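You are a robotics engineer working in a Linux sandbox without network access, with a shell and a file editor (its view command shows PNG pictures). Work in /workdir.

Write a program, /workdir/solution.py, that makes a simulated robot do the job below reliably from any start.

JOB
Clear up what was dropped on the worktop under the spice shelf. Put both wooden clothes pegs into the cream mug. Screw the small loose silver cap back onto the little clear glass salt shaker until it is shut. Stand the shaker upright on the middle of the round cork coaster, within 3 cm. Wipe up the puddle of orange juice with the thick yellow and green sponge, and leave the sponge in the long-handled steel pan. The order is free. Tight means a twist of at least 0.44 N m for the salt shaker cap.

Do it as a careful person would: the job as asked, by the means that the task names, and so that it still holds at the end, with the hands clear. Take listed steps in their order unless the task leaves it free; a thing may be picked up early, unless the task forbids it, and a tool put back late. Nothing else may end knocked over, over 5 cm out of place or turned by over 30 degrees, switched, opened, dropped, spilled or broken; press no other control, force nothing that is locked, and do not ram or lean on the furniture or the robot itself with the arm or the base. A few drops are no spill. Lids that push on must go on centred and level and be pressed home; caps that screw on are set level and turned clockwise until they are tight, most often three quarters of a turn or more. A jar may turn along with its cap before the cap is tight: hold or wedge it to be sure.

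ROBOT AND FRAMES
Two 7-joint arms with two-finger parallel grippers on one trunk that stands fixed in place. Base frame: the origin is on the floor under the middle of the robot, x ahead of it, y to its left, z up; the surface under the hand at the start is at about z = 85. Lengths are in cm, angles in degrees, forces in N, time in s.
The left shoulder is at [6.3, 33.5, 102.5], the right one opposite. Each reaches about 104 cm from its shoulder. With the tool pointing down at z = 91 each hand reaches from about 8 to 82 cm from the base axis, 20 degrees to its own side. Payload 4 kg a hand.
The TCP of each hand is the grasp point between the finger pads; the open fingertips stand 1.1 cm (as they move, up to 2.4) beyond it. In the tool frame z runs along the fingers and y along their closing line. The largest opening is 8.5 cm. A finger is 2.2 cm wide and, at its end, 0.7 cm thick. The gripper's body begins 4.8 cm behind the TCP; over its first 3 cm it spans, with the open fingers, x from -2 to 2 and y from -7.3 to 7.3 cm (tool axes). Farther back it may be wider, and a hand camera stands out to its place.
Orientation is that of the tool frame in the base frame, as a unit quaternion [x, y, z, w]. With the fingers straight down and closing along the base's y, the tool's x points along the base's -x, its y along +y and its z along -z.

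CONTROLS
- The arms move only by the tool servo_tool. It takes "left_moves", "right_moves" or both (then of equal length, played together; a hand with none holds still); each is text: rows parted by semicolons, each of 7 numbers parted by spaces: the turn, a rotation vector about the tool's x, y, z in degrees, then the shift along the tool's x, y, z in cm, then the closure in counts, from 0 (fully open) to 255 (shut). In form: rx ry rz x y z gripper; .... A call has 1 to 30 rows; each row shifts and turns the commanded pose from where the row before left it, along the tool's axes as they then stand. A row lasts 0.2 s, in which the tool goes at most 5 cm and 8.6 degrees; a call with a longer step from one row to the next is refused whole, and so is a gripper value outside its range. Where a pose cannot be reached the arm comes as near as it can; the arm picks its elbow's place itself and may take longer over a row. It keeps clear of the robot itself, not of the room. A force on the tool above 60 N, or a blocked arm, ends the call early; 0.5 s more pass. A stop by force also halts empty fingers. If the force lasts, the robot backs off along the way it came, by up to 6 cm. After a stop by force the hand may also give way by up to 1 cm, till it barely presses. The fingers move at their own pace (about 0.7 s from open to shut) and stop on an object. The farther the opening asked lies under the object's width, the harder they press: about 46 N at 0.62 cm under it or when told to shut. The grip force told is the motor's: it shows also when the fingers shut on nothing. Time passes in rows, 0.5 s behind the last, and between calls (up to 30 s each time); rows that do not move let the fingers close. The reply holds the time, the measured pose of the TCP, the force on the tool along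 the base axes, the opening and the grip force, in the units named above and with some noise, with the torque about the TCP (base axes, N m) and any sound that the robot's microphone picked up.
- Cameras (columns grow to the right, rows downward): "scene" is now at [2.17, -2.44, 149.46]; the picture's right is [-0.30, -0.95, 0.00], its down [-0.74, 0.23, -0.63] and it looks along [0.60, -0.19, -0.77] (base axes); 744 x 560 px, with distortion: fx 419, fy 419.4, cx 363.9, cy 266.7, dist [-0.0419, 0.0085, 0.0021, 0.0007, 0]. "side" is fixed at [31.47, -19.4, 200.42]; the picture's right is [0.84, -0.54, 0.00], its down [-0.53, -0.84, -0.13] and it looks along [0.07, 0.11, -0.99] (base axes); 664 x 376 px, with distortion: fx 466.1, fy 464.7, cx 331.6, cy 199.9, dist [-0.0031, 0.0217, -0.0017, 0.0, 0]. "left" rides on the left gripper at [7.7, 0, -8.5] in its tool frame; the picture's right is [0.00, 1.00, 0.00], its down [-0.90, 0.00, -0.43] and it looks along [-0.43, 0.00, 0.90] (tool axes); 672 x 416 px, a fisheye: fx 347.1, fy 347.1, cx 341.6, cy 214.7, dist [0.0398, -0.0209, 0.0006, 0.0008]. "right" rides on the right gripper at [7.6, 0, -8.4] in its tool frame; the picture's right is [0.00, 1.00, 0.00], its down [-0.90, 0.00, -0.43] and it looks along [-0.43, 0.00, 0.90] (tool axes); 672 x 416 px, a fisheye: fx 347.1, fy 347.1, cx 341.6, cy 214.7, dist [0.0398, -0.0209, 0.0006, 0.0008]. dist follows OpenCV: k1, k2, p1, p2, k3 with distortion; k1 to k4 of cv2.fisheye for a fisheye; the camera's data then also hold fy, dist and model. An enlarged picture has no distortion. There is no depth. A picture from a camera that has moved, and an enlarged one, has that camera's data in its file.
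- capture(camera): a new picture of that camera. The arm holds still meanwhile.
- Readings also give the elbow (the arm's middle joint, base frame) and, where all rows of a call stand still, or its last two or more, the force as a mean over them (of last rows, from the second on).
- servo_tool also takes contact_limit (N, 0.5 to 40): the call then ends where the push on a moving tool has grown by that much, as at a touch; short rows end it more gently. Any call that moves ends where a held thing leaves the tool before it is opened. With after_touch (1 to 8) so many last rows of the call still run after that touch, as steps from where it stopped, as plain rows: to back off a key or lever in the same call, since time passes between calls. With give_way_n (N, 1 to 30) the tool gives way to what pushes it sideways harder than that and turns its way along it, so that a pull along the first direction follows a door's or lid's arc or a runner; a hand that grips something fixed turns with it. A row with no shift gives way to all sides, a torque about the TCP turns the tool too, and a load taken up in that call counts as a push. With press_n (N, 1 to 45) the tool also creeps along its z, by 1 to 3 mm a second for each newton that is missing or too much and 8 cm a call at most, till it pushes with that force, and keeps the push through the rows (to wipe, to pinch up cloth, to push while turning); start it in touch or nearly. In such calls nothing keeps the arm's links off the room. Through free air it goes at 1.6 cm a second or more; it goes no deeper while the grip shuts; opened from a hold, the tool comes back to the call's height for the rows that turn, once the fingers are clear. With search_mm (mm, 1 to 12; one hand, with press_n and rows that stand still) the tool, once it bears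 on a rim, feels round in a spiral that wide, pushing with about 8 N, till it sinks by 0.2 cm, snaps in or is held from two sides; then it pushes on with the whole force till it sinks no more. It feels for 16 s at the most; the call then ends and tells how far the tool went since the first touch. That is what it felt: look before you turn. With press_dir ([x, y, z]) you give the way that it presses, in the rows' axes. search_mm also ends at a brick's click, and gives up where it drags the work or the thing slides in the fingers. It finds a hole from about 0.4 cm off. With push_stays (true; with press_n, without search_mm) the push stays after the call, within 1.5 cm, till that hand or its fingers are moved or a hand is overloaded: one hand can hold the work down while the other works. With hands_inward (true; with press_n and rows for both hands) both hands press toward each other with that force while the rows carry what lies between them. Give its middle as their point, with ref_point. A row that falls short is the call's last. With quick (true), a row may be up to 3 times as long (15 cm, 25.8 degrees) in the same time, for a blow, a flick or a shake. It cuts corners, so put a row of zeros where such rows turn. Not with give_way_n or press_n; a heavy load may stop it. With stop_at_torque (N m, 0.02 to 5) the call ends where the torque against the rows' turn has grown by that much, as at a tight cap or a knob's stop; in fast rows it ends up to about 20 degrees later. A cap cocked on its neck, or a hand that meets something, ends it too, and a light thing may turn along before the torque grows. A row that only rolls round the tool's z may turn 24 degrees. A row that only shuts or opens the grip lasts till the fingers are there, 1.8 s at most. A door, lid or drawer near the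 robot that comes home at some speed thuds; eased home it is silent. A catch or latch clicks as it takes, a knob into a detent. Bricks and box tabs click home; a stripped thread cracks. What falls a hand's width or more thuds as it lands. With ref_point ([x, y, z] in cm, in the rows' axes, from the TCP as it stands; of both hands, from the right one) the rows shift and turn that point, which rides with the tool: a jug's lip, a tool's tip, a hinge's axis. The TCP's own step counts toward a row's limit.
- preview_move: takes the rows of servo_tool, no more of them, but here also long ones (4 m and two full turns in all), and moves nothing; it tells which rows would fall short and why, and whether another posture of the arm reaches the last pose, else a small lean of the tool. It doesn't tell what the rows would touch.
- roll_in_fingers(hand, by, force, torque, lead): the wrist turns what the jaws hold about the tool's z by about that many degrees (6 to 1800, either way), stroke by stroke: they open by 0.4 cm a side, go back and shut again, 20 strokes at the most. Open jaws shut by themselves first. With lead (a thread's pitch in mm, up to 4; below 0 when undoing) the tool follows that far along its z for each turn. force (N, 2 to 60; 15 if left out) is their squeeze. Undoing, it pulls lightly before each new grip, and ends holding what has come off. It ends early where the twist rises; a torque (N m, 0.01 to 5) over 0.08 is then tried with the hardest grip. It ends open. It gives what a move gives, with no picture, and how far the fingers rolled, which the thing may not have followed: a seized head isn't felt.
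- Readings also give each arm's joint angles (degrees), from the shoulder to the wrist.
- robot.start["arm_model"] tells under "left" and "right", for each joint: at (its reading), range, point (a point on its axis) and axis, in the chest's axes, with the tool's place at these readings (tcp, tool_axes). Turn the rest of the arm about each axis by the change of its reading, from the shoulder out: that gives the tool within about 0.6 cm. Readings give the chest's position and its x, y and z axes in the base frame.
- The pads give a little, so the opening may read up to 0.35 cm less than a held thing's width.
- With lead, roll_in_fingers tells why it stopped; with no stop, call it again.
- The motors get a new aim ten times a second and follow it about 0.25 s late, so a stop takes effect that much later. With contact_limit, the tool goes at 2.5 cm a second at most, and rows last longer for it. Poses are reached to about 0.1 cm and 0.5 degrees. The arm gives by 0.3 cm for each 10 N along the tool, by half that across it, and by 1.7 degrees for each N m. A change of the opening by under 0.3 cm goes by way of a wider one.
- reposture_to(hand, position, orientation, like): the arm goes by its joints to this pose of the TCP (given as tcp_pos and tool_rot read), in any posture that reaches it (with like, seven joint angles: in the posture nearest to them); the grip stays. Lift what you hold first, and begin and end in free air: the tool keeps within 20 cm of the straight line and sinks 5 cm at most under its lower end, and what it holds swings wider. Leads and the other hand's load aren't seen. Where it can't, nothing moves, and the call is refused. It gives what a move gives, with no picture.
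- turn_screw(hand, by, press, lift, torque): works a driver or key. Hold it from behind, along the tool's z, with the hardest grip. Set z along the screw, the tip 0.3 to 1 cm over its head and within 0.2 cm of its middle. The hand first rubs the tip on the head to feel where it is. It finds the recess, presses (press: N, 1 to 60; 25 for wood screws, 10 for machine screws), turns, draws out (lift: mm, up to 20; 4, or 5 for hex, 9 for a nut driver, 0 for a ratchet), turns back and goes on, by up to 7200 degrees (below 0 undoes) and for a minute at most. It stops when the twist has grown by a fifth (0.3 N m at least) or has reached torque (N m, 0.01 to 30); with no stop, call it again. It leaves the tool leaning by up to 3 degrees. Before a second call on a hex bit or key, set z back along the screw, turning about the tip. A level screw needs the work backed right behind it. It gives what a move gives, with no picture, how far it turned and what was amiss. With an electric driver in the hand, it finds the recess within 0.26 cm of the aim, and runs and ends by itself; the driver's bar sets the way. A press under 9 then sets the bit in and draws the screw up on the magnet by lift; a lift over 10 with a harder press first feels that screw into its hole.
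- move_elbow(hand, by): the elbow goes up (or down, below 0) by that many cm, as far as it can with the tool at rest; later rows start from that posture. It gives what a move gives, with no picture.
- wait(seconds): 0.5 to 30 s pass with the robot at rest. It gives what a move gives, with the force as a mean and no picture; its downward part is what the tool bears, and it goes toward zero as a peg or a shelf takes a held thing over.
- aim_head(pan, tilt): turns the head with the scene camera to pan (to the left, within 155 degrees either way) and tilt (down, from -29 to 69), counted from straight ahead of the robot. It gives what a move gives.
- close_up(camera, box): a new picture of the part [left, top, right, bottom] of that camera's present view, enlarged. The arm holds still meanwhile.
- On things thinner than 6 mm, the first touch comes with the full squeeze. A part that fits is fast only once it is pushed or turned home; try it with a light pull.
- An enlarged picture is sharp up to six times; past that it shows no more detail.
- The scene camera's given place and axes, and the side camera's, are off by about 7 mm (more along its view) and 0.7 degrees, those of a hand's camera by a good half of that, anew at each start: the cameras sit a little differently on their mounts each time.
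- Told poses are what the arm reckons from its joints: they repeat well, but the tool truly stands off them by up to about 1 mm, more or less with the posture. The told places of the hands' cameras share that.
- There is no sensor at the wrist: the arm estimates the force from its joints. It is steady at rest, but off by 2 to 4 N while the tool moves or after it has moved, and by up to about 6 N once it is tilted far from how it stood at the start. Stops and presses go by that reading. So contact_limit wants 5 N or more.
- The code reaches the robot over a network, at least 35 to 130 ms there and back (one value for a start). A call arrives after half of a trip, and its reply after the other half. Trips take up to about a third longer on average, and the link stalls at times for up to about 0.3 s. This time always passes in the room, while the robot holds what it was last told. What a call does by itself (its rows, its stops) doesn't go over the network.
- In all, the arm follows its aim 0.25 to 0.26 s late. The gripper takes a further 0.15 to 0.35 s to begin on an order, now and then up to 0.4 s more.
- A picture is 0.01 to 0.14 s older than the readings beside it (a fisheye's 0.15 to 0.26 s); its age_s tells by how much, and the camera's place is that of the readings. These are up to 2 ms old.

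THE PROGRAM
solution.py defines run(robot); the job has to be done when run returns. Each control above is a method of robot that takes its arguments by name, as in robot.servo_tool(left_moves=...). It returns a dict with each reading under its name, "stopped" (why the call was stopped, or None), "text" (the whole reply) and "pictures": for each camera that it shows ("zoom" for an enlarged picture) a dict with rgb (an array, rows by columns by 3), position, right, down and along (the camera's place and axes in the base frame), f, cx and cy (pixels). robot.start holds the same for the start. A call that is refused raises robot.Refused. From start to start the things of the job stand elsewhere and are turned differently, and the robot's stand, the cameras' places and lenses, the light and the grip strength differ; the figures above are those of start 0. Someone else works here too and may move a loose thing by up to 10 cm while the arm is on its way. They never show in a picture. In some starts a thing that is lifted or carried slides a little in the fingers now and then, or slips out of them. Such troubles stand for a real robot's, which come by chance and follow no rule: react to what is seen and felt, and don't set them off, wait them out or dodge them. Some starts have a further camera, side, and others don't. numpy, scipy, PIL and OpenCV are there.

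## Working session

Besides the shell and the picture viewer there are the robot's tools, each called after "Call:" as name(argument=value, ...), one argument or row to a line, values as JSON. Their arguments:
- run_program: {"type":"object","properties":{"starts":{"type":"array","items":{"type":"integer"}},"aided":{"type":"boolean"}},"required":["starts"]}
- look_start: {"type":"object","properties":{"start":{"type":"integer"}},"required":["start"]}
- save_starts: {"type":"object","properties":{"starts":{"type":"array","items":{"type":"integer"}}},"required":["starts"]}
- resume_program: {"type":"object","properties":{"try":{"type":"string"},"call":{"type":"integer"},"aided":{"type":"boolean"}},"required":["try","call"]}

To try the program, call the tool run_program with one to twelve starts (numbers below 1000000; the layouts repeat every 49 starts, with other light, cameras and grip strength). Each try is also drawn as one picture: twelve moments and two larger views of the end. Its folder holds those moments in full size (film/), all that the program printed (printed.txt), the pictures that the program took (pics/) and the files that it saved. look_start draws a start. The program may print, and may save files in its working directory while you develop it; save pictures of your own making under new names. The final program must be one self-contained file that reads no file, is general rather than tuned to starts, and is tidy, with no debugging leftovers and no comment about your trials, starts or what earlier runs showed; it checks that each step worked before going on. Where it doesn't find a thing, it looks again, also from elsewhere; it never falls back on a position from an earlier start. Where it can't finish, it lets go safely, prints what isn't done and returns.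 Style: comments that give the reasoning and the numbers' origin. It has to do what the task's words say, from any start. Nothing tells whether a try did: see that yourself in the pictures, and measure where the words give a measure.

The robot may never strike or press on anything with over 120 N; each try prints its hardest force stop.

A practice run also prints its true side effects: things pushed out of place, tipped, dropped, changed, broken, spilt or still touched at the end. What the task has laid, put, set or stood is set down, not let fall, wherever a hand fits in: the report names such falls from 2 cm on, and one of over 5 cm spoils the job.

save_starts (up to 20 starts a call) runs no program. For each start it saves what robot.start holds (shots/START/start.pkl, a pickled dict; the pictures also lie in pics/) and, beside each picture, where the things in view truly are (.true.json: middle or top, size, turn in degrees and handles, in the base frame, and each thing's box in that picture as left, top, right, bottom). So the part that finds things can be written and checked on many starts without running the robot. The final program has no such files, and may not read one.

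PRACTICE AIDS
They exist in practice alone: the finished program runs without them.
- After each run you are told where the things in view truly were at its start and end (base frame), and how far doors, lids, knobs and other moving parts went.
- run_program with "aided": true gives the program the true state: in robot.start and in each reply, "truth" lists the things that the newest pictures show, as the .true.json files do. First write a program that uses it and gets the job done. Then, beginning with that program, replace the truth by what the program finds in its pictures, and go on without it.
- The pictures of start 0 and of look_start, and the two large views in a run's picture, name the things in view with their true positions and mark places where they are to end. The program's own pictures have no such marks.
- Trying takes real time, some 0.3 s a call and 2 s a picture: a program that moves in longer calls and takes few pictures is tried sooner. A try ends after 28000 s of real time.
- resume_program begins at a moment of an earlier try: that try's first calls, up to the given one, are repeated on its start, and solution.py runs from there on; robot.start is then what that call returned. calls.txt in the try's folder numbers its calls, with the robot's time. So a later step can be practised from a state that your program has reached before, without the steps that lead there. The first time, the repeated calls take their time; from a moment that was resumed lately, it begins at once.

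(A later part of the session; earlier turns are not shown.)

```bash
cd /workdir; cat src/30_view* src/40_room* src/45_cal* src/60_things*
```

```text
# ---------------------------------------------------------------------------
# Pictures and maps
# ---------------------------------------------------------------------------

class Grid:
    """A map of a level patch: rows run along x, columns along y."""

    def __init__(self, x, y, step):
        self.step = step
        self.x, self.y = np.arange(x[0], x[1], step), np.arange(y[0], y[1], step)
        self.xy = np.stack(np.meshgrid(self.x, self.y, indexing="ij"), -1)

    @classmethod
    def around(cls, xy, reach, step):
        return cls((xy[0] - reach, xy[0] + reach), (xy[1] - reach, xy[1] + reach), step)

    def at_height(self, z):
        return np.dstack([self.xy, np.full(self.xy.shape[:2], z)]).astype(np.float32)

    def place(self, cell):
        return np.array([self.x[0], self.y[0]]) + self.step * np.asarray(cell)

    def cell(self, xy):
        return (np.asarray(xy) - [self.x[0], self.y[0]]) / self.step


class View:
    """A picture with its camera's place and the part that the robot leaves free."""

    def __init__(self, camera, picture, robot_spheres):
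        self.camera = camera
        self.rgb = np.asarray(picture["rgb"], np.float32)
        self.model, self.dist = picture.get("model"), picture.get("dist")
        self.focal = np.array([picture["f"], picture.get("fy", picture["f"])])
        self.centre = np.array([picture["cx"], picture["cy"]])
        self.told_position = np.array(picture["position"], float)
        axes = np.array([picture["right"], picture["down"], picture["along"]], float).T
        self.told_axes = Rotation.from_matrix(axes).as_matrix()
        self.mount(np.zeros(6))
        self.free = self.clear_of(robot_spheres)
        self.tone = None

    def mount(self, error):
        """Corrects the camera's place by a shift and a turn in its own axes."""
        self.position = self.told_position + self.told_axes @ error[:3]
        self.axes = self.told_axes @ rotation(error[3:])

    def project(self, points):
        local = (np.asarray(points) - self.position) @ self.axes
        flat = local[..., :2] / np.maximum(local[..., 2:], 1e-3)
        square = (flat ** 2).sum(-1, keepdims=True)
        if self.model == "fisheye":
            radius = np.sqrt(square) + 1e-9
            angle = np.arctan(radius)
            flat = flat * angle * np.polyval(np.r_[self.dist[::-1], 1], angle ** 2) / radius
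        elif self.model:
            k1, k2, p1, p2, k3 = self.dist
            square = np.minimum(square, 4)  # the polynomial folds back far outside the picture
            flat = (flat * np.polyval([k3, k2, k1, 1], square) + square * [p2, p1]
                    + 2 * flat * (flat @ [p2, p1])[..., None])
        return flat * self.focal + self.centre

    def rays(self, pixels):
        flat = ((np.asarray(pixels, float) - self.centre) / self.focal).reshape(-1, 1, 2)
        if self.model:
            lens = cv2.fisheye if self.model == "fisheye" else cv2
            flat = lens.undistortPoints(flat, np.eye(3), np.array(self.dist, float))
        rays = np.c_[flat.reshape(-1, 2), np.ones(len(flat))] @ self.axes.T
        return rays / np.linalg.norm(rays, axis=1, keepdims=True)

    def clear_of(self, spheres):
        """Mask of the pixels whose rays miss all the spheres."""
        height, width = self.rgb.shape[:2]
        coarse = np.stack(np.meshgrid(np.arange(2, width, 4), np.arange(2, height, 4)), -1)
        offsets = spheres[:, :3] - self.position
        ranges = np.linalg.norm(offsets, axis=1)
        outside = ranges > spheres[:, 3] + 0.3
        cones = np.sqrt(ranges[outside] ** 2 - spheres[outside, 3] ** 2)
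        hidden = (self.rays(coarse) @ offsets[outside].T > cones).any(1).reshape(coarse.shape[:2])
        hidden = cv2.dilate(hidden.astype(np.uint8), np.ones((3, 3), np.uint8))
        free = 1 - cv2.resize(hidden, (width, height), interpolation=cv2.INTER_NEAREST)
        free[:3], free[-3:], free[:, :3], free[:, -3:] = 0, 0, 0, 0
        return free

    def sample(self, points, image=None):
        """The picture's values at a 2-D array of points, and where they count."""
        pixels = self.project(points).astype(np.float32)
        values = cv2.remap(self.rgb if image is None else image, pixels, None, cv2.INTER_LINEAR,
                           borderMode=cv2.BORDER_REPLICATE)
        return values, cv2.remap(self.free, pixels, None, cv2.INTER_NEAREST) > 0

    def balance(self, grid, reference=None):
        """Takes out exposure and colour cast: the logarithms of the colours are
        counted from those of the marble.  Sets the picture's tone, which is
        (red over green, green over blue, brightness)."""
        logs = np.log(self.rgb + 4)
        tone = np.dstack([logs[..., 0] - logs[..., 1], logs[..., 1] - logs[..., 2], logs.mean(2)])
        values, seen = self.sample(grid.at_height(TABLE), tone)
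        if reference is not None:
            values, seen = values - reference, seen & np.isfinite(reference[..., 0])
        self.tone = tone - np.median(values[seen] if seen.any() else tone.reshape(-1, 3), axis=0)

    def sharpness(self, points):
        """Pixels to a centimetre at these points."""
        return self.focal[0] / np.linalg.norm(np.asarray(points) - self.position, axis=-1)


def blur(image, sigma):
    return cv2.GaussianBlur(np.asarray(image, np.float32), (0, 0), sigma)


def ramp(value, low, high):
    """0 up to low, 1 from high on (or the other way round, if high is the smaller)."""
    return np.clip((value - low) / (high - low), 0, 1)


def consensus(views, grid, z):
    """The median tone that the views show at a height, or NaN where none sees it.
    What truly lies at this height stays sharp, while all else is smeared out."""
    points, tones = grid.at_height(z), []
    for view in views:
        tone, seen = view.sample(points, view.tone)
        tones.append(np.where(seen[..., None], tone, np.nan))
    return middle(tones)


def middle(maps):
    """The median over a list of maps, passing over NaN; faster than numpy's own."""
    ranked = np.sort(np.array(maps, np.float32), axis=0)
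    count = np.isfinite(ranked).sum(0)[None]
    return (np.take_along_axis(ranked, np.maximum(count - 1, 0) // 2, 0)[0]
            + np.take_along_axis(ranked, count // 2, 0)[0]) / 2


def edge_field(views, grid, z):
    """The edges that the views agree on at a height: their strength, up to 1, times
    the cosine and sine of twice their normal's angle, so that the sign of the
    contrast doesn't matter.  NaN where no view sees."""
    points, total, count = grid.at_height(z), 0, 0
    for view in views:
        light, seen = view.sample(points, view.tone[..., 2])
        gx, gy = np.gradient(blur(light, max(0.7, 0.07 / grid.step)), grid.step)
        total += np.dstack([gx * gx - gy * gy, 2 * gx * gy]) * (seen / (gx * gx + gy * gy + 0.25))[..., None]
        count += seen
    return np.where(count[..., None] > 0, total / np.maximum(count, min(len(views), 3))[..., None], np.nan)


def average(field, kernel):
    """A map's mean under a kernel at every place, over the cells that were seen;
    NaN where those are less than 40 % of it."""
    seen = np.isfinite(field)
    kernel = kernel.astype(np.float32)
    total = cv2.filter2D(np.where(seen, field, 0).astype(np.float32), -1, kernel, borderType=cv2.BORDER_CONSTANT)
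    cover = cv2.filter2D(seen.astype(np.float32), -1, np.abs(kernel), borderType=cv2.BORDER_CONSTANT)
    return np.where(cover > 0.4 * np.abs(kernel).sum(), total / np.maximum(cover, 1e-6), np.nan)


def kernel_points(reach, step):
    ticks = step * np.arange(-int(reach / step), int(reach / step) + 1)
    return np.stack(np.meshgrid(ticks, ticks, indexing="ij"), -1)


# ---------------------------------------------------------------------------
# The room
# ---------------------------------------------------------------------------

@dataclass
class Room:
    """Where the wall behind the worktop (x) and the one on its right (y) stand."""
    back: float
    side: float

    @property
    def front(self):
        return self.back - 63  # the worktop's depth

    @classmethod
    def measure(cls, views):
        """The worktop is darker than the walls, so each wall's foot is the
        line along which the pictures most steadily get brighter outwards."""
        grid = Grid((10, 110), (-80, 30), 0.25)
        maps = [view.sample(grid.at_height(TABLE)) for view in views]

        def border(axis, outwards, span, along):
            across, other = (grid.x, grid.y) if axis == 0 else (grid.y, grid.x)
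            keep = (other > along[0]) & (other < along[1])
            votes, weight = np.zeros(len(across)), np.full(len(across), 0.2 * keep.sum())
            for rgb, seen in maps:
                light = np.moveaxis(np.log(rgb.mean(2) + 8), axis, 0)[:, keep]
                light = ndimage.uniform_filter(light, (5, 9))
                seen = ndimage.minimum_filter1d(np.moveaxis(seen, axis, 0)[:, keep], 13, axis=0)
                step = outwards * (np.roll(light, -3, 0) - np.roll(light, 3, 0))
                votes += (np.tanh(step / 0.4) * seen).sum(1)
                weight += seen.sum(1)
            score = np.where((across > span[0]) & (across < span[1]), votes / weight, -1)
            return float(across[np.argmax(score)])

        back = border(0, 1, (72, 107), (-45, 25))
        return cls(back, border(1, -1, (-77, -42), (back - 60, back - 3)))

    def solids(self):
        """The fixtures, measured in pictures from the two walls: a shelf 25 cm
        deep, 46.5 cm over the worktop, with jars on it and brackets under it,
        and the tap, 110 to 121 cm from the side wall.  The robot's trunk is
        kept clear too, since rows would fall short near it."""
        return [block("wall", (-150, 200), (self.side - 50, self.side), (0, 300)),
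                block("back wall", (self.back, self.back + 50), (-200, 200), (0, 300)),
                block("worktop", (self.front, self.back + 50), (-200, 200), (0, TABLE)),
                block("shelf", (self.back - 25, self.back), (-200, 200), (TABLE + 46.5, 200)),
                block("brackets", (self.back - 9, self.back), (-200, 200), (TABLE + 35, 200)),
                block("tap", (self.back - 27, self.back), (self.side + 108, self.side + 123), (0, TABLE + 31)),
                Solid("trunk", np.zeros(2), 165, radius=10)]

    def grid(self, step):
        """The worktop from the side wall to the sink, which begins 88 cm from it."""
        return Grid((self.front - 1, self.back), (self.side, self.side + 90), step)


# ---------------------------------------------------------------------------
# Finding how the cameras sit on their mounts
# ---------------------------------------------------------------------------

def marble_pattern(view, grid):
    """The worktop's veins as a view shows them, without light and shade."""
    rgb, seen = view.sample(grid.at_height(TABLE))
    light = np.log(rgb.mean(2) + 10)
    return blur(light, 0.12 / grid.step) - blur(light, 0.8 / grid.step), seen


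def plane_drift(view, xy):
    """How a worktop point seems to move (2 x 6) with each part of a mount error."""
    ray = np.r_[xy, TABLE] - view.position
    moves = np.vstack([view.axes.T, np.radians(np.cross(view.axes.T, ray))])
    return (moves[:, :2] - np.outer(moves[:, 2], ray[:2] / ray[2])).T


def tie_points(views, grid, reach):
    """Patches of marble found again in two views: (first, second, place, offset)."""
    maps = [marble_pattern(view, grid) for view in views]
    half, search = int(3.0 / grid.step), int(reach / grid.step)
    edge, ties = half + search, []
    for i, j in itertools.product(*(range(edge, size - edge, 2 * half) for size in grid.xy.shape[:2])):
        wide, narrow = np.s_[i - edge:i + edge, j - edge:j + edge], np.s_[i - half:i + half, j - half:j + half]
        showing = [k for k, (_, seen) in enumerate(maps) if seen[narrow].all()]
        showing.sort(key=lambda k: np.linalg.norm(views[k].position[:2] - grid.xy[i, j]))
        for first, second in ((a, b) for a in showing[:2] for b in showing if a != b):
            match = cv2.matchTemplate(maps[second][0][wide], maps[first][0][narrow], cv2.TM_CCOEFF_NORMED)
            cell, best = peak(match)
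            if best > 0.7 and np.abs(cell - search).max() < search - 1:
                ties.append((first, second, grid.xy[i, j], (cell - search) * grid.step))
    return ties


def peak(score):
    """The highest cell of a map, to a fraction of a cell, and its value."""
    cell = np.array(np.unravel_index(np.argmax(score), score.shape))
    fine = cell.astype(float)
    for axis, unit in enumerate(np.eye(2, dtype=int)):
        if 0 < cell[axis] < score.shape[axis] - 1:
            before, top, after = (score[tuple(cell + k * unit)] for k in (-1, 0, 1))
            if np.isfinite(before + after) and before + after < 2 * top:
                fine[axis] += (before - after) / (2 * (before - 2 * top + after))
    return fine, float(score[tuple(cell)])


def calibrate(views, room):
    """Finds each camera's mount error (cm and degrees, in its own axes) from the
    marble, which all views must show at the same places, and corrects the views.
    Each view may differ a little more, as the told poses are off by about 1 mm."""
    cameras = sorted({view.camera for view in views})
    spread = np.r_[np.concatenate([np.full(6, 0.7 if name == "scene" else 0.4) for name in cameras]),
                   np.full(6 * len(views), 0.05)]
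    slots = [np.r_[6 * cameras.index(view.camera) + np.arange(6), 6 * (len(cameras) + k) + np.arange(6)]
             for k, view in enumerate(views)]
    errors = np.zeros(len(spread))
    for step, reach in ((0.2, 3.6), (0.125, 0.75)):
        ties = tie_points(views, room.grid(step), reach)
        design, offsets = np.zeros((len(ties), 2, len(spread))), np.array([tie[3] for tie in ties]).reshape(-1, 2)
        for row, (first, second, xy, _) in zip(design, ties):
            row[:, slots[first]] += np.tile(plane_drift(views[first], xy), 2)
            row[:, slots[second]] -= np.tile(plane_drift(views[second], xy), 2)
        change = np.zeros(len(spread))
        # Patches on things that stand on the worktop don't fit, and lose their weight.
        for tolerance in reach * np.geomspace(1, 0.04, 8):
            misfit = np.linalg.norm(design @ change - offsets, axis=1)
            weight = (1 / (1 + (misfit / tolerance) ** 2) / 0.1)[:, None]
            rows = (design * weight[..., None]).reshape(-1, len(spread))
            change = np.linalg.solve(rows.T @ rows + np.diag(spread ** -2.0),
                                     rows.T @ (offsets * weight).ravel() - errors / spread ** 2)
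        errors += change
        for view, slot in zip(views, slots):
            view.mount(errors[slot[:6]] + errors[slot[6:]])
    return {name: errors[6 * k:6 * k + 6] for k, name in enumerate(cameras)}


# ---------------------------------------------------------------------------
# The things and how they are recognised
#
# Sizes and colours were measured in calibrated pictures of the things.
# ---------------------------------------------------------------------------

def shape(name, height, half=(0.0, 0.0), radius=0.0, wall=0.0):
    return Solid(name, np.zeros(2), TABLE + height, half, radius, wall=wall, bottom=TABLE)


# In the order in which they are looked for: the plainest first.
SHAPES = {solid.name: solid for solid in (
    shape("carton", 20.6, (3.05, 4.5)), shape("bottle", 27.3, (2.6, 2.6), 1.4),
    shape("pad", 0.9, (7.5, 5.0)), shape("coaster", 0.6, radius=5.0),
    shape("sponge", 3.2, (4.1, 2.6), 0.4), shape("mug", 9.5, radius=3.95, wall=0.45),
    shape("pan", 7.2, radius=7.3, wall=0.7), shape("cap", 1.3, radius=1.8),
    shape("peg", 1.0, (3.6, 0.68)), shape("shaker", 7.8, radius=2.1))}
# Rims: (height over the worktop, radius, width) of the band of edges they show.
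RIMS = {"mug": (9.45, 3.7, 0.18), "pan": (7.0, 7.05, 0.2), "cap": (1.3, 1.58, 0.07)}
# Tall things are found by the lower edge of their coloured print, at these heights.
TALL = {"carton": 0.7, "bottle": 6.0}
# Handles: (distance from the axis, height) of two points on their top, and half their width.
HANDLES = {"mug": ((4.7, 7.6), (6.4, 7.4), 0.55), "pan": ((12.0, 8.1), (20.5, 9.3), 1.1)}


def kind_of(name):
    return name.split()[0]


def with_handle(solid):
    """The solids that make up a thing; a handle points along the thing's yaw."""
    if solid.name not in HANDLES:
        return [solid]
    inner, outer, radius, top = (4.7, 7.0, 0.8, 8.4) if solid.name == "mug" else (8.0, 20.5, 1.4, 9.9)
    return [solid, Solid("handle", solid.xy + heading(solid.yaw) * (inner + outer) / 2, TABLE + top,
                         ((outer - inner) / 2, 0), radius, solid.yaw)]


def colour(kind, tone):
    """How well a tone fits a material, from 0 to 1.  All of the marble's colours,
    from slate to beige, lie on the line red = yellow / 2; wood and metal lie
    on the red side of it, by a tint of 0.09 and 0.05."""
    red, yellow, light = np.moveaxis(tone, -1, 0)
    tint = red - yellow / 2
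    if kind in ("sponge", "carton"):
        return ramp(red, -0.15, -0.3)
    if kind == "bottle":
        return ramp(yellow, 0.5, 0.8) * ramp(red, 0.3, 0.22) * ramp(red, -0.1, 0.0)
    if kind == "pad":
        return ramp(tint, 0.1, 0.2) * ramp(yellow, 0.35, 0.25)
    if kind == "coaster":
        return ramp(red, 0.14, 0.22) * ramp(red, 0.44, 0.37) * ramp(yellow, 0.1, 0.2)
    if kind == "juice":
        return ramp(red, 0.3, 0.38) * ramp(yellow, 0.3, 0.4)
    if kind == "peg":
        return ramp(tint, 0.015, 0.085) * ramp(yellow, 0.0, 0.12)
    if kind == "mug":
        return ramp(yellow, 0.0, 0.08) * ramp(red, 0.24, 0.18) * ramp(red, -0.05, 0.02)
    if kind == "mug handle":
        return ramp(light, 0.0, 1.2) * ramp(tint, -0.06, -0.02)
    if kind == "pan handle":
        return ramp(light, -0.1, -0.4) * ramp(tint, 0.02, 0.06)
    return ramp(tint, 0.01, 0.04) * ramp(yellow, 0.09, 0.02)  # bare metal


def outline_score(solid, field, step, yaw, band, from_front=False):
    """How much more of a colour lies within a solid's outline than in a band round
    it.  A tall thing hides what is behind it, so only the band in front counts."""
    points = kernel_points(np.hypot(*solid.half) + solid.radius + band + step, step)
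    outside = replace(solid, yaw=yaw).beside(points)
    inside = ramp(outside, step / 2, -step / 2)
    around = (1 - inside) * ramp(outside, band + step / 2, band - step / 2)
    if from_front:
        inside, around = inside * (points[..., 0] < -1), around * (points[..., 0] < -1)
    return average(field, inside) - average(field, around)


def ring_score(edges, step, radius, width):
    """How well the edges run along a circle: about 0.7 for a true rim."""
    points = kernel_points(radius + 2 * width + step, step)
    angle = np.arctan2(points[..., 1], points[..., 0])
    ring = np.exp(-0.5 * ((np.linalg.norm(points, axis=-1) - radius) / max(width, step / 2)) ** 2)
    return 2 / np.pi * (average(edges[..., 0], ring * np.cos(2 * angle))
                        + average(edges[..., 1], ring * np.sin(2 * angle)))


def disc_mean(field, step, radius):
    return average(field, np.linalg.norm(kernel_points(radius + step, step), axis=-1) <= radius)


def search(name, views, grid, known=(), yaws=None, allowed=True, height=0.0):
    """The best place for a thing among the allowed cells of a grid, as (score, solid).
    Scores run up to about 1, and are -1 where nothing is seen.  Known things are
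    no candidates.  The thing may be raised by a height."""
    kind = kind_of(name)
    solid, best = replace(SHAPES[kind], name=name), (-1.0, None)
    taken = np.zeros(grid.xy.shape[:2], bool)
    for other in known:
        taken |= other.beside(grid.xy) < 0.3
    if kind in RIMS:
        level, radius, width = RIMS[kind]
        tone = consensus(views, grid, TABLE + level + height)
        score = ring_score(edge_field(views, grid, TABLE + level + height), grid.step, radius, width)
        score *= 0.6 + 0.8 * disc_mean(colour(kind, tone), grid.step, radius)
        if kind == "cap":  # it mirrors the ceiling, which makes it brighter than the marble
            score *= 0.4 + 0.6 * ramp(outline_score(replace(solid, radius=radius), tone[..., 2], grid.step, 0, 0.6), 0, 0.6)
        scores = [(0.0, score * ~taken)]
    else:
        field = colour(kind, consensus(views, grid, TABLE + TALL[kind] if kind in TALL else solid.top - 0.2 + height))
        field[taken] = 0
        if kind in TALL or not solid.half[0]:
            yaws = [0]
        scores = ((yaw, outline_score(solid, field, grid.step, yaw, 0.6 if kind == "peg" else 1.2, kind in TALL))
                  for yaw in (range(0, 180, 10) if yaws is None else yaws))
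    for yaw, score in scores:
        cell, value = peak(np.where(allowed & np.isfinite(score), score, -1.0))
        if value > best[0]:
            best = value, replace(solid, yaw=float(yaw)).at(grid.place(cell), TABLE + height)
    return best


def search_near(solid, views, reach, known=()):
    """Searches within a reach of where a thing is taken to be: finely and at about
    the same yaw if the reach is short, else coarsely first."""
    size, fine = np.hypot(*solid.half) + solid.radius, reach < 2
    grid = Grid.around(solid.xy, size + reach + 1.3, (0.06 if size < 4 else 0.1) if fine else 0.15)
    allowed = np.linalg.norm(grid.xy - solid.xy, axis=-1) <= reach
    yaws = solid.yaw + np.arange(-12, 13, 2) if fine else None
    score, found = search(solid.name, views, grid, known, yaws, allowed, solid.bottom - TABLE)
    if found and not fine:
        return search_near(found, views, 0.8, known)
    return score, found


def handle_bearing(solid, views):
    """(score, bearing) of the strip that stands out most in the handle's colour."""
    near, far, half = HANDLES[solid.name]
    angles, (reach, height) = np.arange(0, 360, 3), np.linspace(near, far, 8).T
    across = half * np.array([-2.4, -1.7, -0.5, 0, 0.5, 1.7, 2.4])
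    points = np.empty((len(angles), len(across), len(reach), 3))
    points[..., :2] = solid.xy + (heading(angles).T[:, None, None] * reach[:, None]
                                  + heading(angles + 90).T[:, None, None] * across[:, None, None])
    points[..., 2] = TABLE + height
    votes = []
    for view in views:
        tone, seen = view.sample(points.reshape(len(angles), -1, 3), view.tone)
        strips = np.where(seen, colour(solid.name + " handle", tone), np.nan).reshape(points.shape[:3]).mean(2)
        votes.append(strips[:, 2:5].mean(1) - np.maximum(strips[:, :2].mean(1), strips[:, 5:].mean(1)))
    score = np.nansum(votes, 0) / np.maximum(np.isfinite(votes).sum(0), 1)
    return score.max(), float(angles[np.argmax(score)])


def in_sight(view, solid, others):
    """The share of a thing's outline that neither the robot nor other things hide."""
    ring = heading(np.arange(0, 360, 30)).T
    outline = (ring * solid.radius + np.clip(2 * ring, -1, 1) * solid.half) @ [heading(solid.yaw), heading(solid.yaw + 90)]
    level = TABLE + TALL[solid.name] if solid.name in TALL else solid.top
    points = np.c_[solid.xy + outline, np.full(len(ring), level)]
    seen = view.sample(points[None])[1][0]
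    sight = view.position - points
    rays = points + np.arange(0.5, 40, 1.0)[:, None, None] * sight / np.linalg.norm(sight, axis=1, keepdims=True)
    for other in others:
        seen &= (replace(other, wall=0.0).distance(rays) > 0).all(0)
    return seen.mean()


def wet_cells(views, grid, known):
    """Where juice lies.  Single cells of its colour are grain."""
    wet = colour("juice", consensus(views, grid, TABLE)) > 0.5
    for solid in known:
        wet &= solid.beside(grid.xy) > 0.5
    return ndimage.binary_opening(wet, np.ones((2, 2)))
```

```bash
cd /workdir; cat src/65_glass* src/70_eyes*
```

```text
# ---------------------------------------------------------------------------
# Seeing the glass shaker
#
# Clear glass is all but invisible in plain pictures.  Enlarged to 25 pixels a
# centimetre or more, though, the marble's veins are soft while the glass still
# has hair-thin edges, and those are matched with the outline it should have.
# ---------------------------------------------------------------------------

# The shaker's outer radius at heights over its foot, fitted to those edges.
SHAKER_PROFILE = np.array([(0.25, 2.08), (0.9, 2.06), (1.6, 2.0), (2.5, 1.94), (3.5, 1.9), (4.5, 1.86),
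                           (5.2, 1.8), (5.8, 1.68), (6.4, 1.53), (7.0, 1.49), (7.8, 1.47)])


def fine_edges(view):
    """Like edge_field, but in the picture itself, for its finest detail only, and
    measured against the grain and the veins round about."""
    light = np.sqrt(view.rgb.mean(2) + 5)
    down, right = np.gradient(blur(light, 0.6) - blur(light, 1.5))
    energy = blur(right * right + down * down, 1.3)
    grain = np.exp(blur(np.log(energy + 1e-9), 15))
    edges = blur(np.dstack([right * right - down * down, 2 * right * down]), 1.3) / (energy + 2.5 * grain)[..., None]
    return np.where(view.free[..., None] > 0, edges, np.nan).astype(np.float32)


def outline_votes(view, edges, centres, axis, radius, taper=0.0, angle=None, side=1):
    """How well the picture's edges follow a body of revolution at one of its rings:
    where the line of sight grazes it on one side, or at an angle from its near point."""
    sight = view.position - centres
    along = sight @ axis
    inward = sight - along[..., None] * axis
    distance = np.linalg.norm(inward, axis=-1, keepdims=True) + 1e-6
    inward /= distance
    across = np.cross(axis, inward)
    if angle is None:
        cos = np.clip((radius - taper * along[..., None]) / distance, -0.95, 0.95)
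        sin = side * np.sqrt(1 - cos ** 2)
    else:
        cos, sin = heading(angle)
    normal = cos * inward + sin * across
    tangent = axis - taper * normal if angle is None else cos * across - sin * inward
    pixels = view.project(centres + radius * normal)
    run = (view.project(centres + radius * normal + 0.1 * tangent) - pixels) @ [1, 1j]
    run = (run / (np.abs(run) + 1e-9)) ** 2
    column, row = np.clip(np.rint(pixels), 0, np.array(edges.shape[1::-1]) - 1).astype(int).T
    found = edges[row, column]  # the picture's border is NaN
    return -found[..., 0] * run.real - found[..., 1] * run.imag


def shaker_parts(view, edges, feet, axis, stride):
    """Mean votes (4, n) for the shaker's two sides, foot and lip; NaN for a hidden part."""
    heights = np.arange(1.0, 7.1, 0.33)
    radii = np.interp(heights, *SHAKER_PROFILE.T)
    tapers = np.minimum(-np.gradient(radii, heights), 0.15)
    parts = [[dict(height=h, radius=r, taper=t, side=side) for h, r, t in zip(heights, radii, tapers)]
             for side in (1, -1)]
    parts.append([dict(height=0.25, radius=2.08, angle=angle) for angle in range(-75, 76, 15)])
    parts.append([dict(height=7.8, radius=1.47, angle=angle) for angle in range(110, 251, 14)])
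    means = []
    for probes in parts:
        votes = np.array([outline_votes(view, edges, feet + probe.pop("height") * axis, axis, **probe)
                          for probe in probes[stride // 2::stride]])
        seen = np.isfinite(votes).sum(0)
        means.append(np.where(seen > 0.4 * len(votes), np.nansum(votes, 0) / np.maximum(seen, 1), np.nan))
    return np.array(means)


def shaker_score(view, edges, feet, axis=UP, stride=1):
    """A geometric mean, so that a few strong edges of some other thing don't pass
    for the whole outline.  A hidden part counts as a poor one."""
    parts = np.nan_to_num(shaker_parts(view, edges, feet, axis, stride), nan=0.05)
    return np.exp(np.average(np.log(np.maximum(parts, -0.05) + 0.1), 0, (3, 3, 2, 2))) - 0.1


def shaker_near(solid, views, reach, known=()):
    """Like search_near, for the open shaker in enlarged pictures."""
    edges = [fine_edges(view) for view in views]
    best, xy = -1.0, solid.xy
    for span, step in ((reach, 0.1), (0.12, 0.03)):
        feet = Grid.around(xy, span, step).at_height(solid.bottom).reshape(-1, 3)
        for other in known:
            feet = feet[other.beside(feet) > 1.5]
        if not len(feet):
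            return -1.0, None
        # A third of the outline is enough to weed out most places.
        for stride in (3, 1):
            score = np.mean([shaker_score(*pair, feet, UP, stride) for pair in zip(views, edges)], 0)
            feet, best = feet[np.argsort(-score)[:300]], score.max()
        xy = feet[0, :2]
    return best, solid.at(xy, solid.bottom)


# ---------------------------------------------------------------------------
# Keeping track of the things
# ---------------------------------------------------------------------------

# The least score that counts as seen: about half way between the thing's own and
# the best that marble, shadows and the other things reach.
LEAST_SCORE = {"carton": 0.5, "bottle": 0.6, "pad": 0.4, "coaster": 0.4, "sponge": 0.4, "mug": 0.62,
               "pan": 0.25, "cap": 0.45, "peg": 0.26, "shaker": 0.2}
MOVED = 11.0        # someone may move a thing by 10 cm
PAN_FLOOR = TABLE + 0.6
SHUT_HEIGHT = 8.2   # of the shaker with its cap screwed home


class Eyes:
    """Takes the pictures, and knows where the room, the things and the juice are."""

    def __init__(self, motion):
        self.motion = motion
        self.mounts, self.marble, self.scene = {}, None, None
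        self.things = {}               # what stands free, by name
        self.juice = np.zeros((0, 2))  # the wet places
        self.puddle = None             # where the juice was first seen
        self.capped = False            # whether the cap sits on the shaker
        self.wary = True               # whether unknown things may stand anywhere
        self.surveys = 0
        self.first_views = [self.view_of(camera, motion.robot.start["pictures"][camera])
                            for camera in ("scene",) + HANDS]
        self.room = Room.measure(self.first_views)
        motion.solids = self.solids

    def solids(self):
        solids = self.room.solids() + [part for solid in self.things.values() for part in with_handle(solid)]
        if self.wary:  # nothing is taller than the mug, but for the groceries along the wall
            solids += [block("anything", (self.room.front, self.room.back), (-200, 200), (0, TABLE + 10.5)),
                       block("groceries", (self.room.back - 13, self.room.back), (-200, 200), (0, TABLE + 28))]
        return solids

    def thing(self, name):
        if name not in self.things:
            raise Trouble(f"the {name} has not been found")
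        return self.things[name]

    # -- pictures ----------------------------------------------------------

    def view_of(self, camera, picture):
        view = View(camera, picture, np.vstack([self.motion.body(hand) for hand in HANDS]) + [0, 0, 0, 0.4])
        if self.mounts:
            view.mount(self.mounts[camera])
            view.balance(self.room.grid(0.5), self.marble)
        return view

    def look(self, camera):
        return self.view_of(camera, self.motion.call("capture", camera=camera)["pictures"][camera])

    def zoom(self, view, point, half_width):
        """An enlarged picture round a point, from a camera that still stands as in the view."""
        size = np.array(view.rgb.shape[1::-1])
        half = size * min(half_width * view.sharpness(point) / size[0], 0.5)
        centre = np.clip(view.project(point), half, size - half)
        reply = self.motion.call("close_up", camera=view.camera, box=np.r_[centre - half, centre + half].astype(int).tolist())
        return self.view_of(view.camera, reply["pictures"]["zoom"])

    def park(self, hand):
        """Takes a hand up and aside, out of the other's way and the head's view."""
        rest = make_pose([43, 43], 112, 10) if hand == "left" else make_pose([41, max(-36, self.room.side + 18)], 113, 0)
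        self.motion.straighten(hand)
        if not self.motion.travel(hand, [rest, shifted(rest, x=-8), shifted(rest, x=-8, z=6, yaw=30)], np.arange(3) * 3):
            return False
        self.motion.straighten(hand)
        return True

    def lookouts(self):
        """Takes each hand over its half of the worktop and yields its views.  Under
        the shelf it has to lean.  Each survey looks from a little elsewhere."""
        aside = (0, 5, -4)[self.surveys % 3]
        for hand, lanes in (("right", (20, 44)), ("left", (78, 56))):
            for lane, order in zip(lanes, (1, -1)):
                for depth, lean in ((17, 0), (23, 20), (30, 40))[::order]:
                    poses = [make_pose([self.room.front + depth - back, self.room.side + lane + aside],
                                       108 + back / 2, 0, lean) for back in (0, 3, 6, 9, 12)]
                    if self.motion.travel(hand, poses, np.arange(5) * 3):
                        yield self.look(hand)
            self.park(hand)

    def look_at(self, xy):
        """A view of a place from above, by the nearer free hand that gets there."""
        for hand in HANDS if xy[1] > 0 else HANDS[::-1]:
            options = [(make_pose(xy - (3 + lean / 3) * heading(yaw), 103, yaw, lean), abs(yaw) / 60)
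                       for yaw in range(-90, 91, 30) for lean in (20, 40)]
            if self.motion.travel(hand, *map(np.array, zip(*options))):
                return self.look(hand)
        return None

    # -- looking everything over -------------------------------------------

    def survey(self):
        """Finds all things anew, with both hands empty."""
        for hand in HANDS:
            self.park(hand)
        self.wary = True
        if not self.mounts:
            sight = np.r_[self.room.front + 24, self.room.side + 45, TABLE] - self.first_views[0].position
            self.motion.call("aim_head", pan=bearing(sight), tilt=bearing([np.hypot(*sight[:2]), -sight[2]]))
        self.scene = self.look("scene")
        views = [self.zoom(self.scene, [self.room.front + depth, self.room.side + lane, TABLE + 2], 26)
                 for depth in (10, 27, 46) for lane in (22, 62)]
        views += list(self.lookouts())
        if not self.mounts:
            self.learn_cameras(views)
        shaker, self.things = self.things.get("shaker"), {}
        for name in list(SHAPES)[:-2] + ["peg 1", "peg 2"]:
            self.find(name, views)
            if name == "pan":
                self.find_juice(views)
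        if self.capped:
            self.find_shut_shaker(views)
        else:
            hint = shaker or self.things.get("cap")
            self.find_open_shaker(hint.xy if hint else np.zeros(2))
        self.wary, self.surveys = False, self.surveys + 1

    def learn_cameras(self, views):
        """The start's hand pictures are turned the other way round, which helps to
        tell a camera's shift from its turn."""
        self.mounts = calibrate(views + [self.scene] + self.first_views[1:], self.room)
        self.room = Room.measure(views)
        grid = self.room.grid(0.5)
        for view in views:
            view.balance(grid)
        self.marble = consensus(views, grid, TABLE)
        for view in views:
            view.balance(grid, self.marble)

    def lookalikes(self, name):
        """What could be mistaken for a thing.  Carton and bottle also colour
        the part of the map that lies behind them."""
        if kind_of(name) not in ("sponge", "cap", "peg", "shaker", "juice"):
            return []
        known = [replace(solid, xy=solid.xy + [10, 0], half=np.add(solid.half, [10, 1])) if solid.name in TALL else solid
                 for solid in self.things.values() if solid.name != name and (name != "sponge" or solid.name in TALL)]
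        if name == "shaker":
            return [solid for solid in known if solid.top > TABLE + 1.1]
        if kind_of(name) == "peg" and len(self.juice):
            known.append(Solid("juice", self.juice.mean(0), TABLE, tuple(np.ptp(self.juice, axis=0) / 2)))
        return known

    def find(self, name, views):
        known = self.lookalikes(name)
        score, solid = search(name, views, self.room.grid(0.2), known)
        if solid:
            score, solid = search_near(solid, views, 0.8, known)
        if score < LEAST_SCORE[kind_of(name)] or (name == "cap" and self.capped):
            return
        if name in HANDLES:
            solid.yaw = handle_bearing(solid, views)[1]
        self.things[name] = solid
        if name == "pan" and self.sponge_in_pan():
            self.things["sponge"] = self.things["sponge"].at(self.things["sponge"].xy, PAN_FLOOR)

    def sponge_in_pan(self):
        sponge, pan = self.things.get("sponge"), self.things.get("pan")
        return bool(sponge and pan and np.linalg.norm(sponge.xy - pan.xy) < 4)

    def find_juice(self, views):
        """At first the largest wet patch; after that all that is wet round it."""
        grid = self.room.grid(0.2) if self.puddle is None else Grid.around(self.puddle, 11, 0.15)
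        wet = wet_cells(views, grid, self.lookalikes("juice"))
        if self.puddle is None:
            labels, _ = ndimage.label(wet)
            sizes = np.bincount(labels.ravel(), wet.ravel()) * grid.step ** 2
            if sizes.max() > 4:
                self.puddle = grid.xy[labels == np.argmax(sizes)].mean(0)
                self.find_juice(views)
        else:
            self.juice = grid.xy[wet]

    def find_shut_shaker(self, views):
        """With its cap on, the shaker is found by the cap, on the worktop or the coaster."""
        found = []
        for foot in (TABLE, SHAPES["coaster"].top):
            raised = foot + SHUT_HEIGHT - SHAPES["cap"].top
            _, cap = search("cap", views, self.room.grid(0.2), self.lookalikes("shaker"), height=raised)
            if cap:
                found.append(self.seek(replace(SHAPES["shaker"], top=TABLE + SHUT_HEIGHT).at(cap.xy, foot), views, 0.8))
        merit, shaker = max(found, key=lambda pair: pair[0], default=(0, None))
        if merit >= 1:
            self.things["shaker"] = shaker

    def scan_for_shaker(self, view, hint, reach=200.0):
        """Candidates (score, solid) from enlarged parts of a view, the best first.
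        The parts nearest to a hint are taken first, and a clear find ends the scan."""
        spots = hint + np.array(list(itertools.product(12.0 * np.arange(-6, 7), 17.0 * np.arange(-6, 7))))
        spots = spots[(np.abs(spots - hint).max(1) < reach + 7)
                      & (block("", (self.room.front, self.room.back), (self.room.side, self.room.side + 90), (0, 1)).beside(spots) < 4)]
        found = []
        for xy in sorted(spots, key=lambda xy: np.linalg.norm(xy - hint)):
            point = np.r_[xy, TABLE + 4]
            # Enlarged six times, it takes 4 pixels a centimetre to show the glass.
            if view.sharpness(point) > (4 if view.camera == "scene" else 9) and view.sample(point[None, None])[1].all():
                found.append(shaker_near(SHAPES["shaker"].at(xy, TABLE), [self.zoom(view, point, 12)], 10.5,
                                         self.lookalikes("shaker")))
                if found[-1][0] > 0.3:
                    break
        return sorted((pair for pair in found if pair[0] > 0.12), key=lambda pair: -pair[0])

    def find_open_shaker(self, hint):
        """The head looks first, then the hands.  A hand confirms a candidate from nearby."""
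        for view in itertools.chain([self.scene], self.lookouts()):
            for _, candidate in self.scan_for_shaker(view, hint)[:3]:
                closer = self.look_at(candidate.xy)
                merit, shaker = self.seek(candidate, [closer], 2.5) if closer else (0, None)
                for hand in HANDS:
                    self.park(hand)
                if merit >= 1:
                    self.things["shaker"] = shaker
                    return

    # -- looking again -----------------------------------------------------

    def seek(self, solid, views, reach):
        """Looks for a thing near its place: (merit, solid); a merit of 1 or more is a find."""
        kind, known = kind_of(solid.name), self.lookalikes(solid.name)
        if kind == "shaker" and self.capped:
            score, cap = search_near(SHAPES["cap"].at(solid.xy, solid.top - 1.3), views, reach, known)
            return score / LEAST_SCORE["cap"], cap and solid.at(cap.xy, solid.bottom)
        if kind == "shaker" and reach > 3:
            score, found = (self.scan_for_shaker(views[0], solid.xy, reach) or [(0, None)])[0]
            return self.seek(found, views, 2.5) if score > LEAST_SCORE[kind] else (0, None)
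        if kind == "shaker":
            point = np.r_[solid.xy, solid.bottom + 4]
            zooms = [self.zoom(view, point, 12 if view.camera == "scene" else 8) for view in views]
            score, found = shaker_near(solid, zooms, reach, known)
        else:
            score, found = search_near(solid, views, reach, known)
        if found and kind in HANDLES:
            clear, angle = handle_bearing(found, views) if reach > 3 else (0, 0)
            found.yaw = angle if clear > 0.2 else solid.yaw
        return score / LEAST_SCORE[kind], found

    def showing(self, solid, views):
        """The views that show most of a thing, the sharpest first."""
        others = [other for other in self.things.values() if other.name != solid.name]
        views = [view for view in views if in_sight(view, solid, others) > 0.55
                 and (solid.name not in TALL or view.camera == "scene")]
        return sorted(views, key=lambda view: -view.sharpness(np.r_[solid.xy, solid.top]))

    def track(self, name, views, exact, anyway=False):
        """Whether a thing is still there or nearby; None if its place is hidden.
        Its place is renewed if it has moved, or if it is wanted exactly."""
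        solid = self.things[name]
        clear = self.showing(solid, views)
        for view in clear:
            merit, found = self.seek(solid, [view], 1.2)
            if merit >= 1:
                if np.linalg.norm(found.xy - solid.xy) > 1.0:  # at the search's border, so not yet the peak
                    break
                if exact and view.camera != "scene":
                    self.things[name] = found
                return True
        for view in views if clear or exact or anyway else ():
            merit, found = self.seek(solid, [view], MOVED)
            if merit >= 1.15 and self.showing(found, [view]):
                if np.linalg.norm(found.xy - solid.xy) > 1.5:
                    print(f"The {name} has moved by {np.linalg.norm(found.xy - solid.xy):.0f} cm.")
                self.things[name] = found
                return True
        return False if clear else None

    def check(self, hand=None, target=None):
        """Looks whether the things round a hand, or all, still stand where they did.
        The target must be seen; of the others only large ones can surely be missed."""
        self.scene = self.look("scene")
        views = [self.look(hand), self.scene] if hand else [self.scene]
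        for name in sorted(self.things, key=lambda name: name != target):
            if hand and self.things[name].beside(self.motion.pose(hand)) > 25:
                continue
            there = self.track(name, views, name == target)
            if (name == target and not there) or (there is False and name in ("mug", "pan", "sponge")):
                raise Trouble(f"the {name} is not where it was")
        return views

    def has_left(self, name, hand):
        """Whether a thing is seen at a new place.  The hand may hide it at the old one."""
        before = self.things[name]
        self.track(name, [self.look(hand), self.look("scene")], False, anyway=True)
        return np.linalg.norm(self.things[name].xy - before.xy) > 1.5
```

```bash
cd /workdir; cat src/80_hands*; cat dev/spy.py
```

```text
# ---------------------------------------------------------------------------
# Picking up and setting down
# ---------------------------------------------------------------------------

class NoWay(Trouble):
    """No safe move was found, and nothing has been disturbed; another step may make room."""


@dataclass
class Hold:
    """A thing as it stands, and the pose in which a hand takes it."""
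    solid: Solid
    pose: np.ndarray
    width: float

    @property
    def load(self):
        spheres = self.solid.filling()
        return np.c_[(spheres[:, :3] - self.pose[:3]) @ axes_of(self.pose), spheres[:, 3]]

    def level(self, xy, bottom, turns):
        """The poses that hold the thing as it stood, but at a new place and turned."""
        turn = rotation(np.outer(turns, UP))[:, :2, :2]
        return np.c_[xy + turn @ (self.pose[:2] - self.solid.xy), np.full(len(turn), self.pose[2] + bottom - self.solid.bottom),
                     turn @ self.pose[3:5], self.pose[5] + turns]


@dataclass
class Grip:
    """How the fingers take a kind of thing; all are openings in cm."""
    approach: tuple  # on the way in: the usual one, then one for tight places
    asked: float
    held: tuple      # the readings between which the thing is in the hand
    release: float


# A peg reads 1.3, or 0.85 where its tails are pinched.  The sponge is only squashed
# to 3.9, at which it pushes back with 6 N.  The pads give by up to 0.35.
GRIPS = {"peg": Grip((3.2, 2.3), 0.0, (0.5, 1.7), 2.5), "cap": Grip((5.4, 4.7), 0.0, (3.2, 3.9), 5.0),
         "shaker": Grip((6.6, 5.4), 0.0, (3.3, 4.5), 5.6), "sponge": Grip((8.2, 7.2), 3.9, (3.5, 4.5), 8.2)}
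TURNS = np.arange(0.0, 360, 15)
GUARD = 9  # N; a push that ends a careful move.  The reading's own error is up to 6.


def options(rows):
    """Columns of arrays from rows of values."""
    return [np.array(column, float) for column in zip(*rows)]


def peg_grips(peg):
    """(pose, hover, cost) rows.  A peg taken by its end, with the fingers leaning
    along it, can be lowered upright into the mug, where the hand doesn't fit."""
    for end, lean, inward, camera, steep in itertools.product((0, 180), (45, 30, 15, 0), (0, 1.3, 2.6), (0, 180), (0, 1)):
        towards = peg.yaw + end
        # The pad's lowest corner comes just over the worktop, so far from the end that the pad covers it.
        corner = [1.1 if camera else -1.1, 0, tip_reach(1.3)]
        spot = np.r_[peg.xy - (3.7 - 0.02 * lean - inward) * heading(towards), peg.bottom + 0.15]
        pose = placed(make_pose(peg.xy, 0, towards + camera, lean, towards), corner, spot)
        hover = shifted(backed(pose, 2.0 if steep else 6.0), z=6.0 if steep else 1.5)
        yield pose, hover, (45 - lean) / 45 + inward / 2 + 0.5 * steep + camera / 180


def sponge_grips(sponge):
    """Across its width, with the pads' lowest corner 1.3 cm over its underside,
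    so that they stay off the worktop in wiping."""
    for end, lean, camera in itertools.product((0, 180), (0, 15, 30, 45), (0, 180)):
        towards = sponge.yaw + end
        corner = [1.1 if camera else -1.1, 0, tip_reach(3.9)]
        spot = np.r_[sponge.xy - (1.1 - lean / 45) * heading(towards), sponge.bottom + 1.3 - lean / 150]
        pose = placed(make_pose(sponge.xy, 0, towards + camera, lean, towards), corner, spot)
        yield pose, shifted(backed(pose, 4.0), z=3.0 + (sponge.bottom > TABLE) * 3), lean / 45 + camera / 180 * (lean > 0)


def cap_grips(cap):
    """From straight above, since the wrist is to turn the cap about its own axis."""
    for yaw in TURNS:
        pose = make_pose(cap.xy, cap.bottom + CAP_GRIP, yaw)
        yield pose, shifted(pose, z=6.5), 0.0


def shaker_grips(shaker):
    """By the body, with the middle of the pads 4.6 cm over the foot."""
    for yaw, lean in itertools.product(TURNS, (0, 20, 40, 60)):
        pose = placed(make_pose(shaker.xy, 0, yaw, lean), [0, 0, 0.8], np.r_[shaker.xy, shaker.bottom + 4.6])
        yield pose, shifted(backed(pose, 7.0), z=2.0), abs(lean - 30) / 40


CAP_GRIP = 2.55  # the TCP's height over the cap's lower edge, with the fingertips just short of that edge
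GRIP_POSES = {"peg": peg_grips, "sponge": sponge_grips, "cap": cap_grips, "shaker": shaker_grips}


def favouring(costs, plan):
    """Costs that keep to an earlier plan's option unless another is clearly better."""
    return costs - 2.0 * (np.arange(len(costs)) == (plan.option if plan else -1))


class Hands:
    """Takes and sets down things, with a look before and a check after."""

    def __init__(self, motion, eyes):
        self.motion, self.eyes = motion, eyes
        self.holds = {}

    def approach(self, plan, replan, target):
        """Goes to a plan's first pose, looks, and plans anew, until the hand waits
        at the right place: the target may be moved while the arm is on its way."""
        hand = plan.hand
        for _ in range(5):
            self.carry(hand, plan.route)
            self.eyes.check(hand, target)
            plan = replan(plan)
            if plan is None:
                raise Trouble(f"the {hand} hand finds no way to the {target} any more")
            if steps_between(self.motion.pose(hand), plan.poses[0], 1.5, 15) < 1:
                self.carry(hand, plan.poses[0])
                return plan
        raise Trouble(f"the {hand} hand does not settle at the {target}")

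    def holding(self, hand):
        hold = self.holds[hand]
        low, high = GRIPS[kind_of(hold.solid.name)].held
        return low < self.motion.opening(hand) < high and self.motion.reading[hand + "_gripper_force"] > 1.5

    def carry(self, hand, waypoints, speed=3.0, **limits):
        """A move that must get to its end, with the load still in the hand."""
        stopped = self.motion.follow(hand, waypoints, speed, **limits)
        self.keep_hold(hand)
        if stopped:
            raise Trouble(f"the {hand} hand was stopped: {stopped}")

    def keep_hold(self, hand):
        if hand in self.holds and not self.holding(hand):
            raise Trouble(f"the {self.forget(hand).solid.name} is not in the {hand} hand")

    def forget(self, hand):
        self.motion.load[hand] = NO_LOAD
        return self.holds.pop(hand)

    def feel_to(self, hand, pose, slack, limit=GUARD):
        """Goes slowly to a pose; a touch may end the move so much before it."""
        stopped = self.motion.follow(hand, pose, 0.5, contact_limit=limit)
        self.keep_hold(hand)
        if np.linalg.norm(self.motion.pose(hand)[:3] - pose[:3]) > slack:
            raise Trouble(f"the {hand} hand met something on its way in: {stopped}")

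    # -- picking up --------------------------------------------------------

    def plan_pick(self, name, onward, hands=HANDS, earlier=None):
        """The plan for the grip that is best together with what is to follow.
        onward(plan, hold) gives the cost of the rest, which is infinite if it can't be done."""
        solid, grip = self.eyes.thing(name), GRIPS[kind_of(name)]
        poses, hovers, base_costs = options(GRIP_POSES[kind_of(name)](solid))
        touching, best = (name, "worktop", "pad", "coaster"), (np.inf, None)
        for opening in grip.approach:
            legs = [Leg(hovers, opening), Leg(poses, opening, touching=touching),
                    *(Leg(shifted(poses, z=z), grip.held[1], None, touching, (name,)) for z in (0, 1.5))]
            for hand in hands:
                costs = favouring(base_costs, earlier)
                for _ in range(12):
                    plan = self.motion.plan(hand, legs, costs)
                    if plan is None or plan.cost + 2 > best[0]:
                        break
                    total = plan.cost + onward(plan, Hold(solid, plan.poses[1], grip.held[1]))
                    if total < best[0]:
                        best = total, plan
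                    costs[np.abs(poses - poses[plan.option]).max(1) < 0.01] = np.inf
                    if earlier and best[1]:
                        break
            if best[1]:
                break
        return best[1]

    def pick(self, name, onward, hands=HANDS):
        """Returns the hand that has taken the thing."""
        plan = self.plan_pick(name, onward, hands)
        if plan is None:
            raise NoWay(f"no hand has a way to take the {name}")
        hand, grip = plan.hand, GRIPS[kind_of(name)]
        self.motion.set_fingers(hand, plan.opening)
        plan = self.approach(plan, partial(self.plan_pick, name, onward, [hand]), name)
        if abs(self.motion.opening(hand) - plan.opening) > 0.3:
            self.motion.set_fingers(hand, plan.opening)
        self.feel_to(hand, plan.poses[1], 0.5)
        width = self.motion.set_fingers(hand, grip.asked)
        self.holds[hand] = Hold(self.eyes.things[name], self.motion.pose(hand), width)
        self.keep_hold(hand)
        del self.eyes.things[name]
        self.motion.load[hand] = self.holds[hand].load
        self.carry(hand, plan.poses[-1], 1.0)
        return hand

    # -- setting down ------------------------------------------------------

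    def plan_drop(self, hand, hold, ways, touching, after=None, earlier=None):
        """A plan over (pose, hover, retreat, cost) options of where to let go."""
        poses, hovers, retreats, costs = ways
        taken, release = (hold.solid.name,), GRIPS[kind_of(hold.solid.name)].release
        legs = [Leg(hovers, hold.width, hold.load, ("worktop",), taken), Leg(poses, hold.width, hold.load, touching, taken),
                Leg(poses, release, None, touching, taken), Leg(retreats, release, None, touching, taken)]
        return self.motion.plan(hand, legs, favouring(costs, earlier), after)

    def onward(self, ways, touching):
        """For pick(): the cost of setting the thing down afterwards."""
        def cost(plan, hold):
            rest = self.plan_drop(plan.hand, hold, ways(hold), touching, after=plan)
            return rest.cost if rest else np.inf
        return cost

    def drop(self, hand, ways, touching, target, slack):
        """Sets the load down by the best of ways(hold), in or on a target that is
        looked at on the way and again before the fingers open."""
        hold = self.holds[hand]

        def replan(earlier=None):
            return self.plan_drop(hand, hold, ways(hold), touching, earlier=earlier)

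        for _ in range(3):
            plan = replan()
            if plan is None:
                raise Trouble(f"there is no way to set the {hold.solid.name} down")
            plan = self.approach(plan, replan, target)
            self.feel_to(hand, plan.poses[1], slack)
            if target is None or not self.eyes.has_left(target, hand):
                self.let_go(hand)
                self.carry(hand, plan.poses[-1], 2.0)
                return plan
            self.carry(hand, plan.poses[0], 2.0)
        raise Trouble(f"the {target} does not stay in its place")

    def let_go(self, hand):
        self.motion.set_fingers(hand, GRIPS[kind_of(self.forget(hand).solid.name)].release)

    @staticmethod
    def standing(xy, bottom, hold):
        """Ways to stand a thing at a place, as it stood before."""
        poses = hold.level(xy, bottom, TURNS)
        return poses, shifted(poses, z=1.6), shifted(backed(poses, 6.0), z=2.0), np.zeros(len(poses))

    def stand(self, hand, xy, bottom, target=None):
        solid = self.holds[hand].solid
        self.drop(hand, partial(self.standing, xy, bottom), ("worktop", "coaster"), target, 1.2)
        self.eyes.things[solid.name] = solid.at(xy, bottom)


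import pickle as _pickle, sys as _sys, copy as _copy, time as _time
_plain_run = run


class _Spy:
    def __init__(s, robot):
        s._r, s.start, s.Refused, s._f, s._n = robot, robot.start, robot.Refused, open("log.pkl", "wb"), 0
        s._put("start", {}, robot.start)

    def _put(s, name, args, reply):
        fr, stack, job = _sys._getframe(2), [], None
        while fr:
            stack.append(fr.f_code.co_name)
            if isinstance(fr.f_locals.get("self"), Job): job = fr.f_locals["self"]
            fr = fr.f_back
        r = dict(reply)
        r["pictures"] = {k: {a: b for a, b in p.items() if a != "rgb"} for k, p in (reply.get("pictures") or {}).items()}
        st = {}
        if job is not None and hasattr(job, "hands"):
            E = job.eyes
            st = dict(things={k: dict(vars(v)) for k, v in E.things.items()}, room=(E.room.back, E.room.side), mounts=E.mounts,
                      holds={h: dict(solid=dict(vars(v.solid)), pose=v.pose, width=v.width) for h, v in job.hands.holds.items()},
                      load=job.motion.load, juice=len(E.juice), wary=E.wary)
        _pickle.dump(dict(n=s._n, name=name, args=args, reply=r, stack=stack, state=st, cpu=_time.process_time()), s._f); s._f.flush(); s._n += 1

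    def __getattr__(s, name):
        def f(**args):
            try: reply = getattr(s._r, name)(**args)
            except s.Refused as e:
                s._put(name, args, dict(refused=str(e))); raise
            s._put(name, args, reply)
            return reply
        return f


def run(robot):
    np.set_printoptions(precision=2, suppress=True, linewidth=200)
    import builtins
    spy, n = _Spy(robot), [0]
    def say(*a):
        builtins.print("[%d]" % spy._n, *a)
        n[0] += str(a[0]).startswith("Trouble")
        if n[0] >= _LIMIT: raise SystemExit
    globals()["print"] = say
    try: _plain_run(spy)
    except SystemExit: pass
_LIMIT = 4
```

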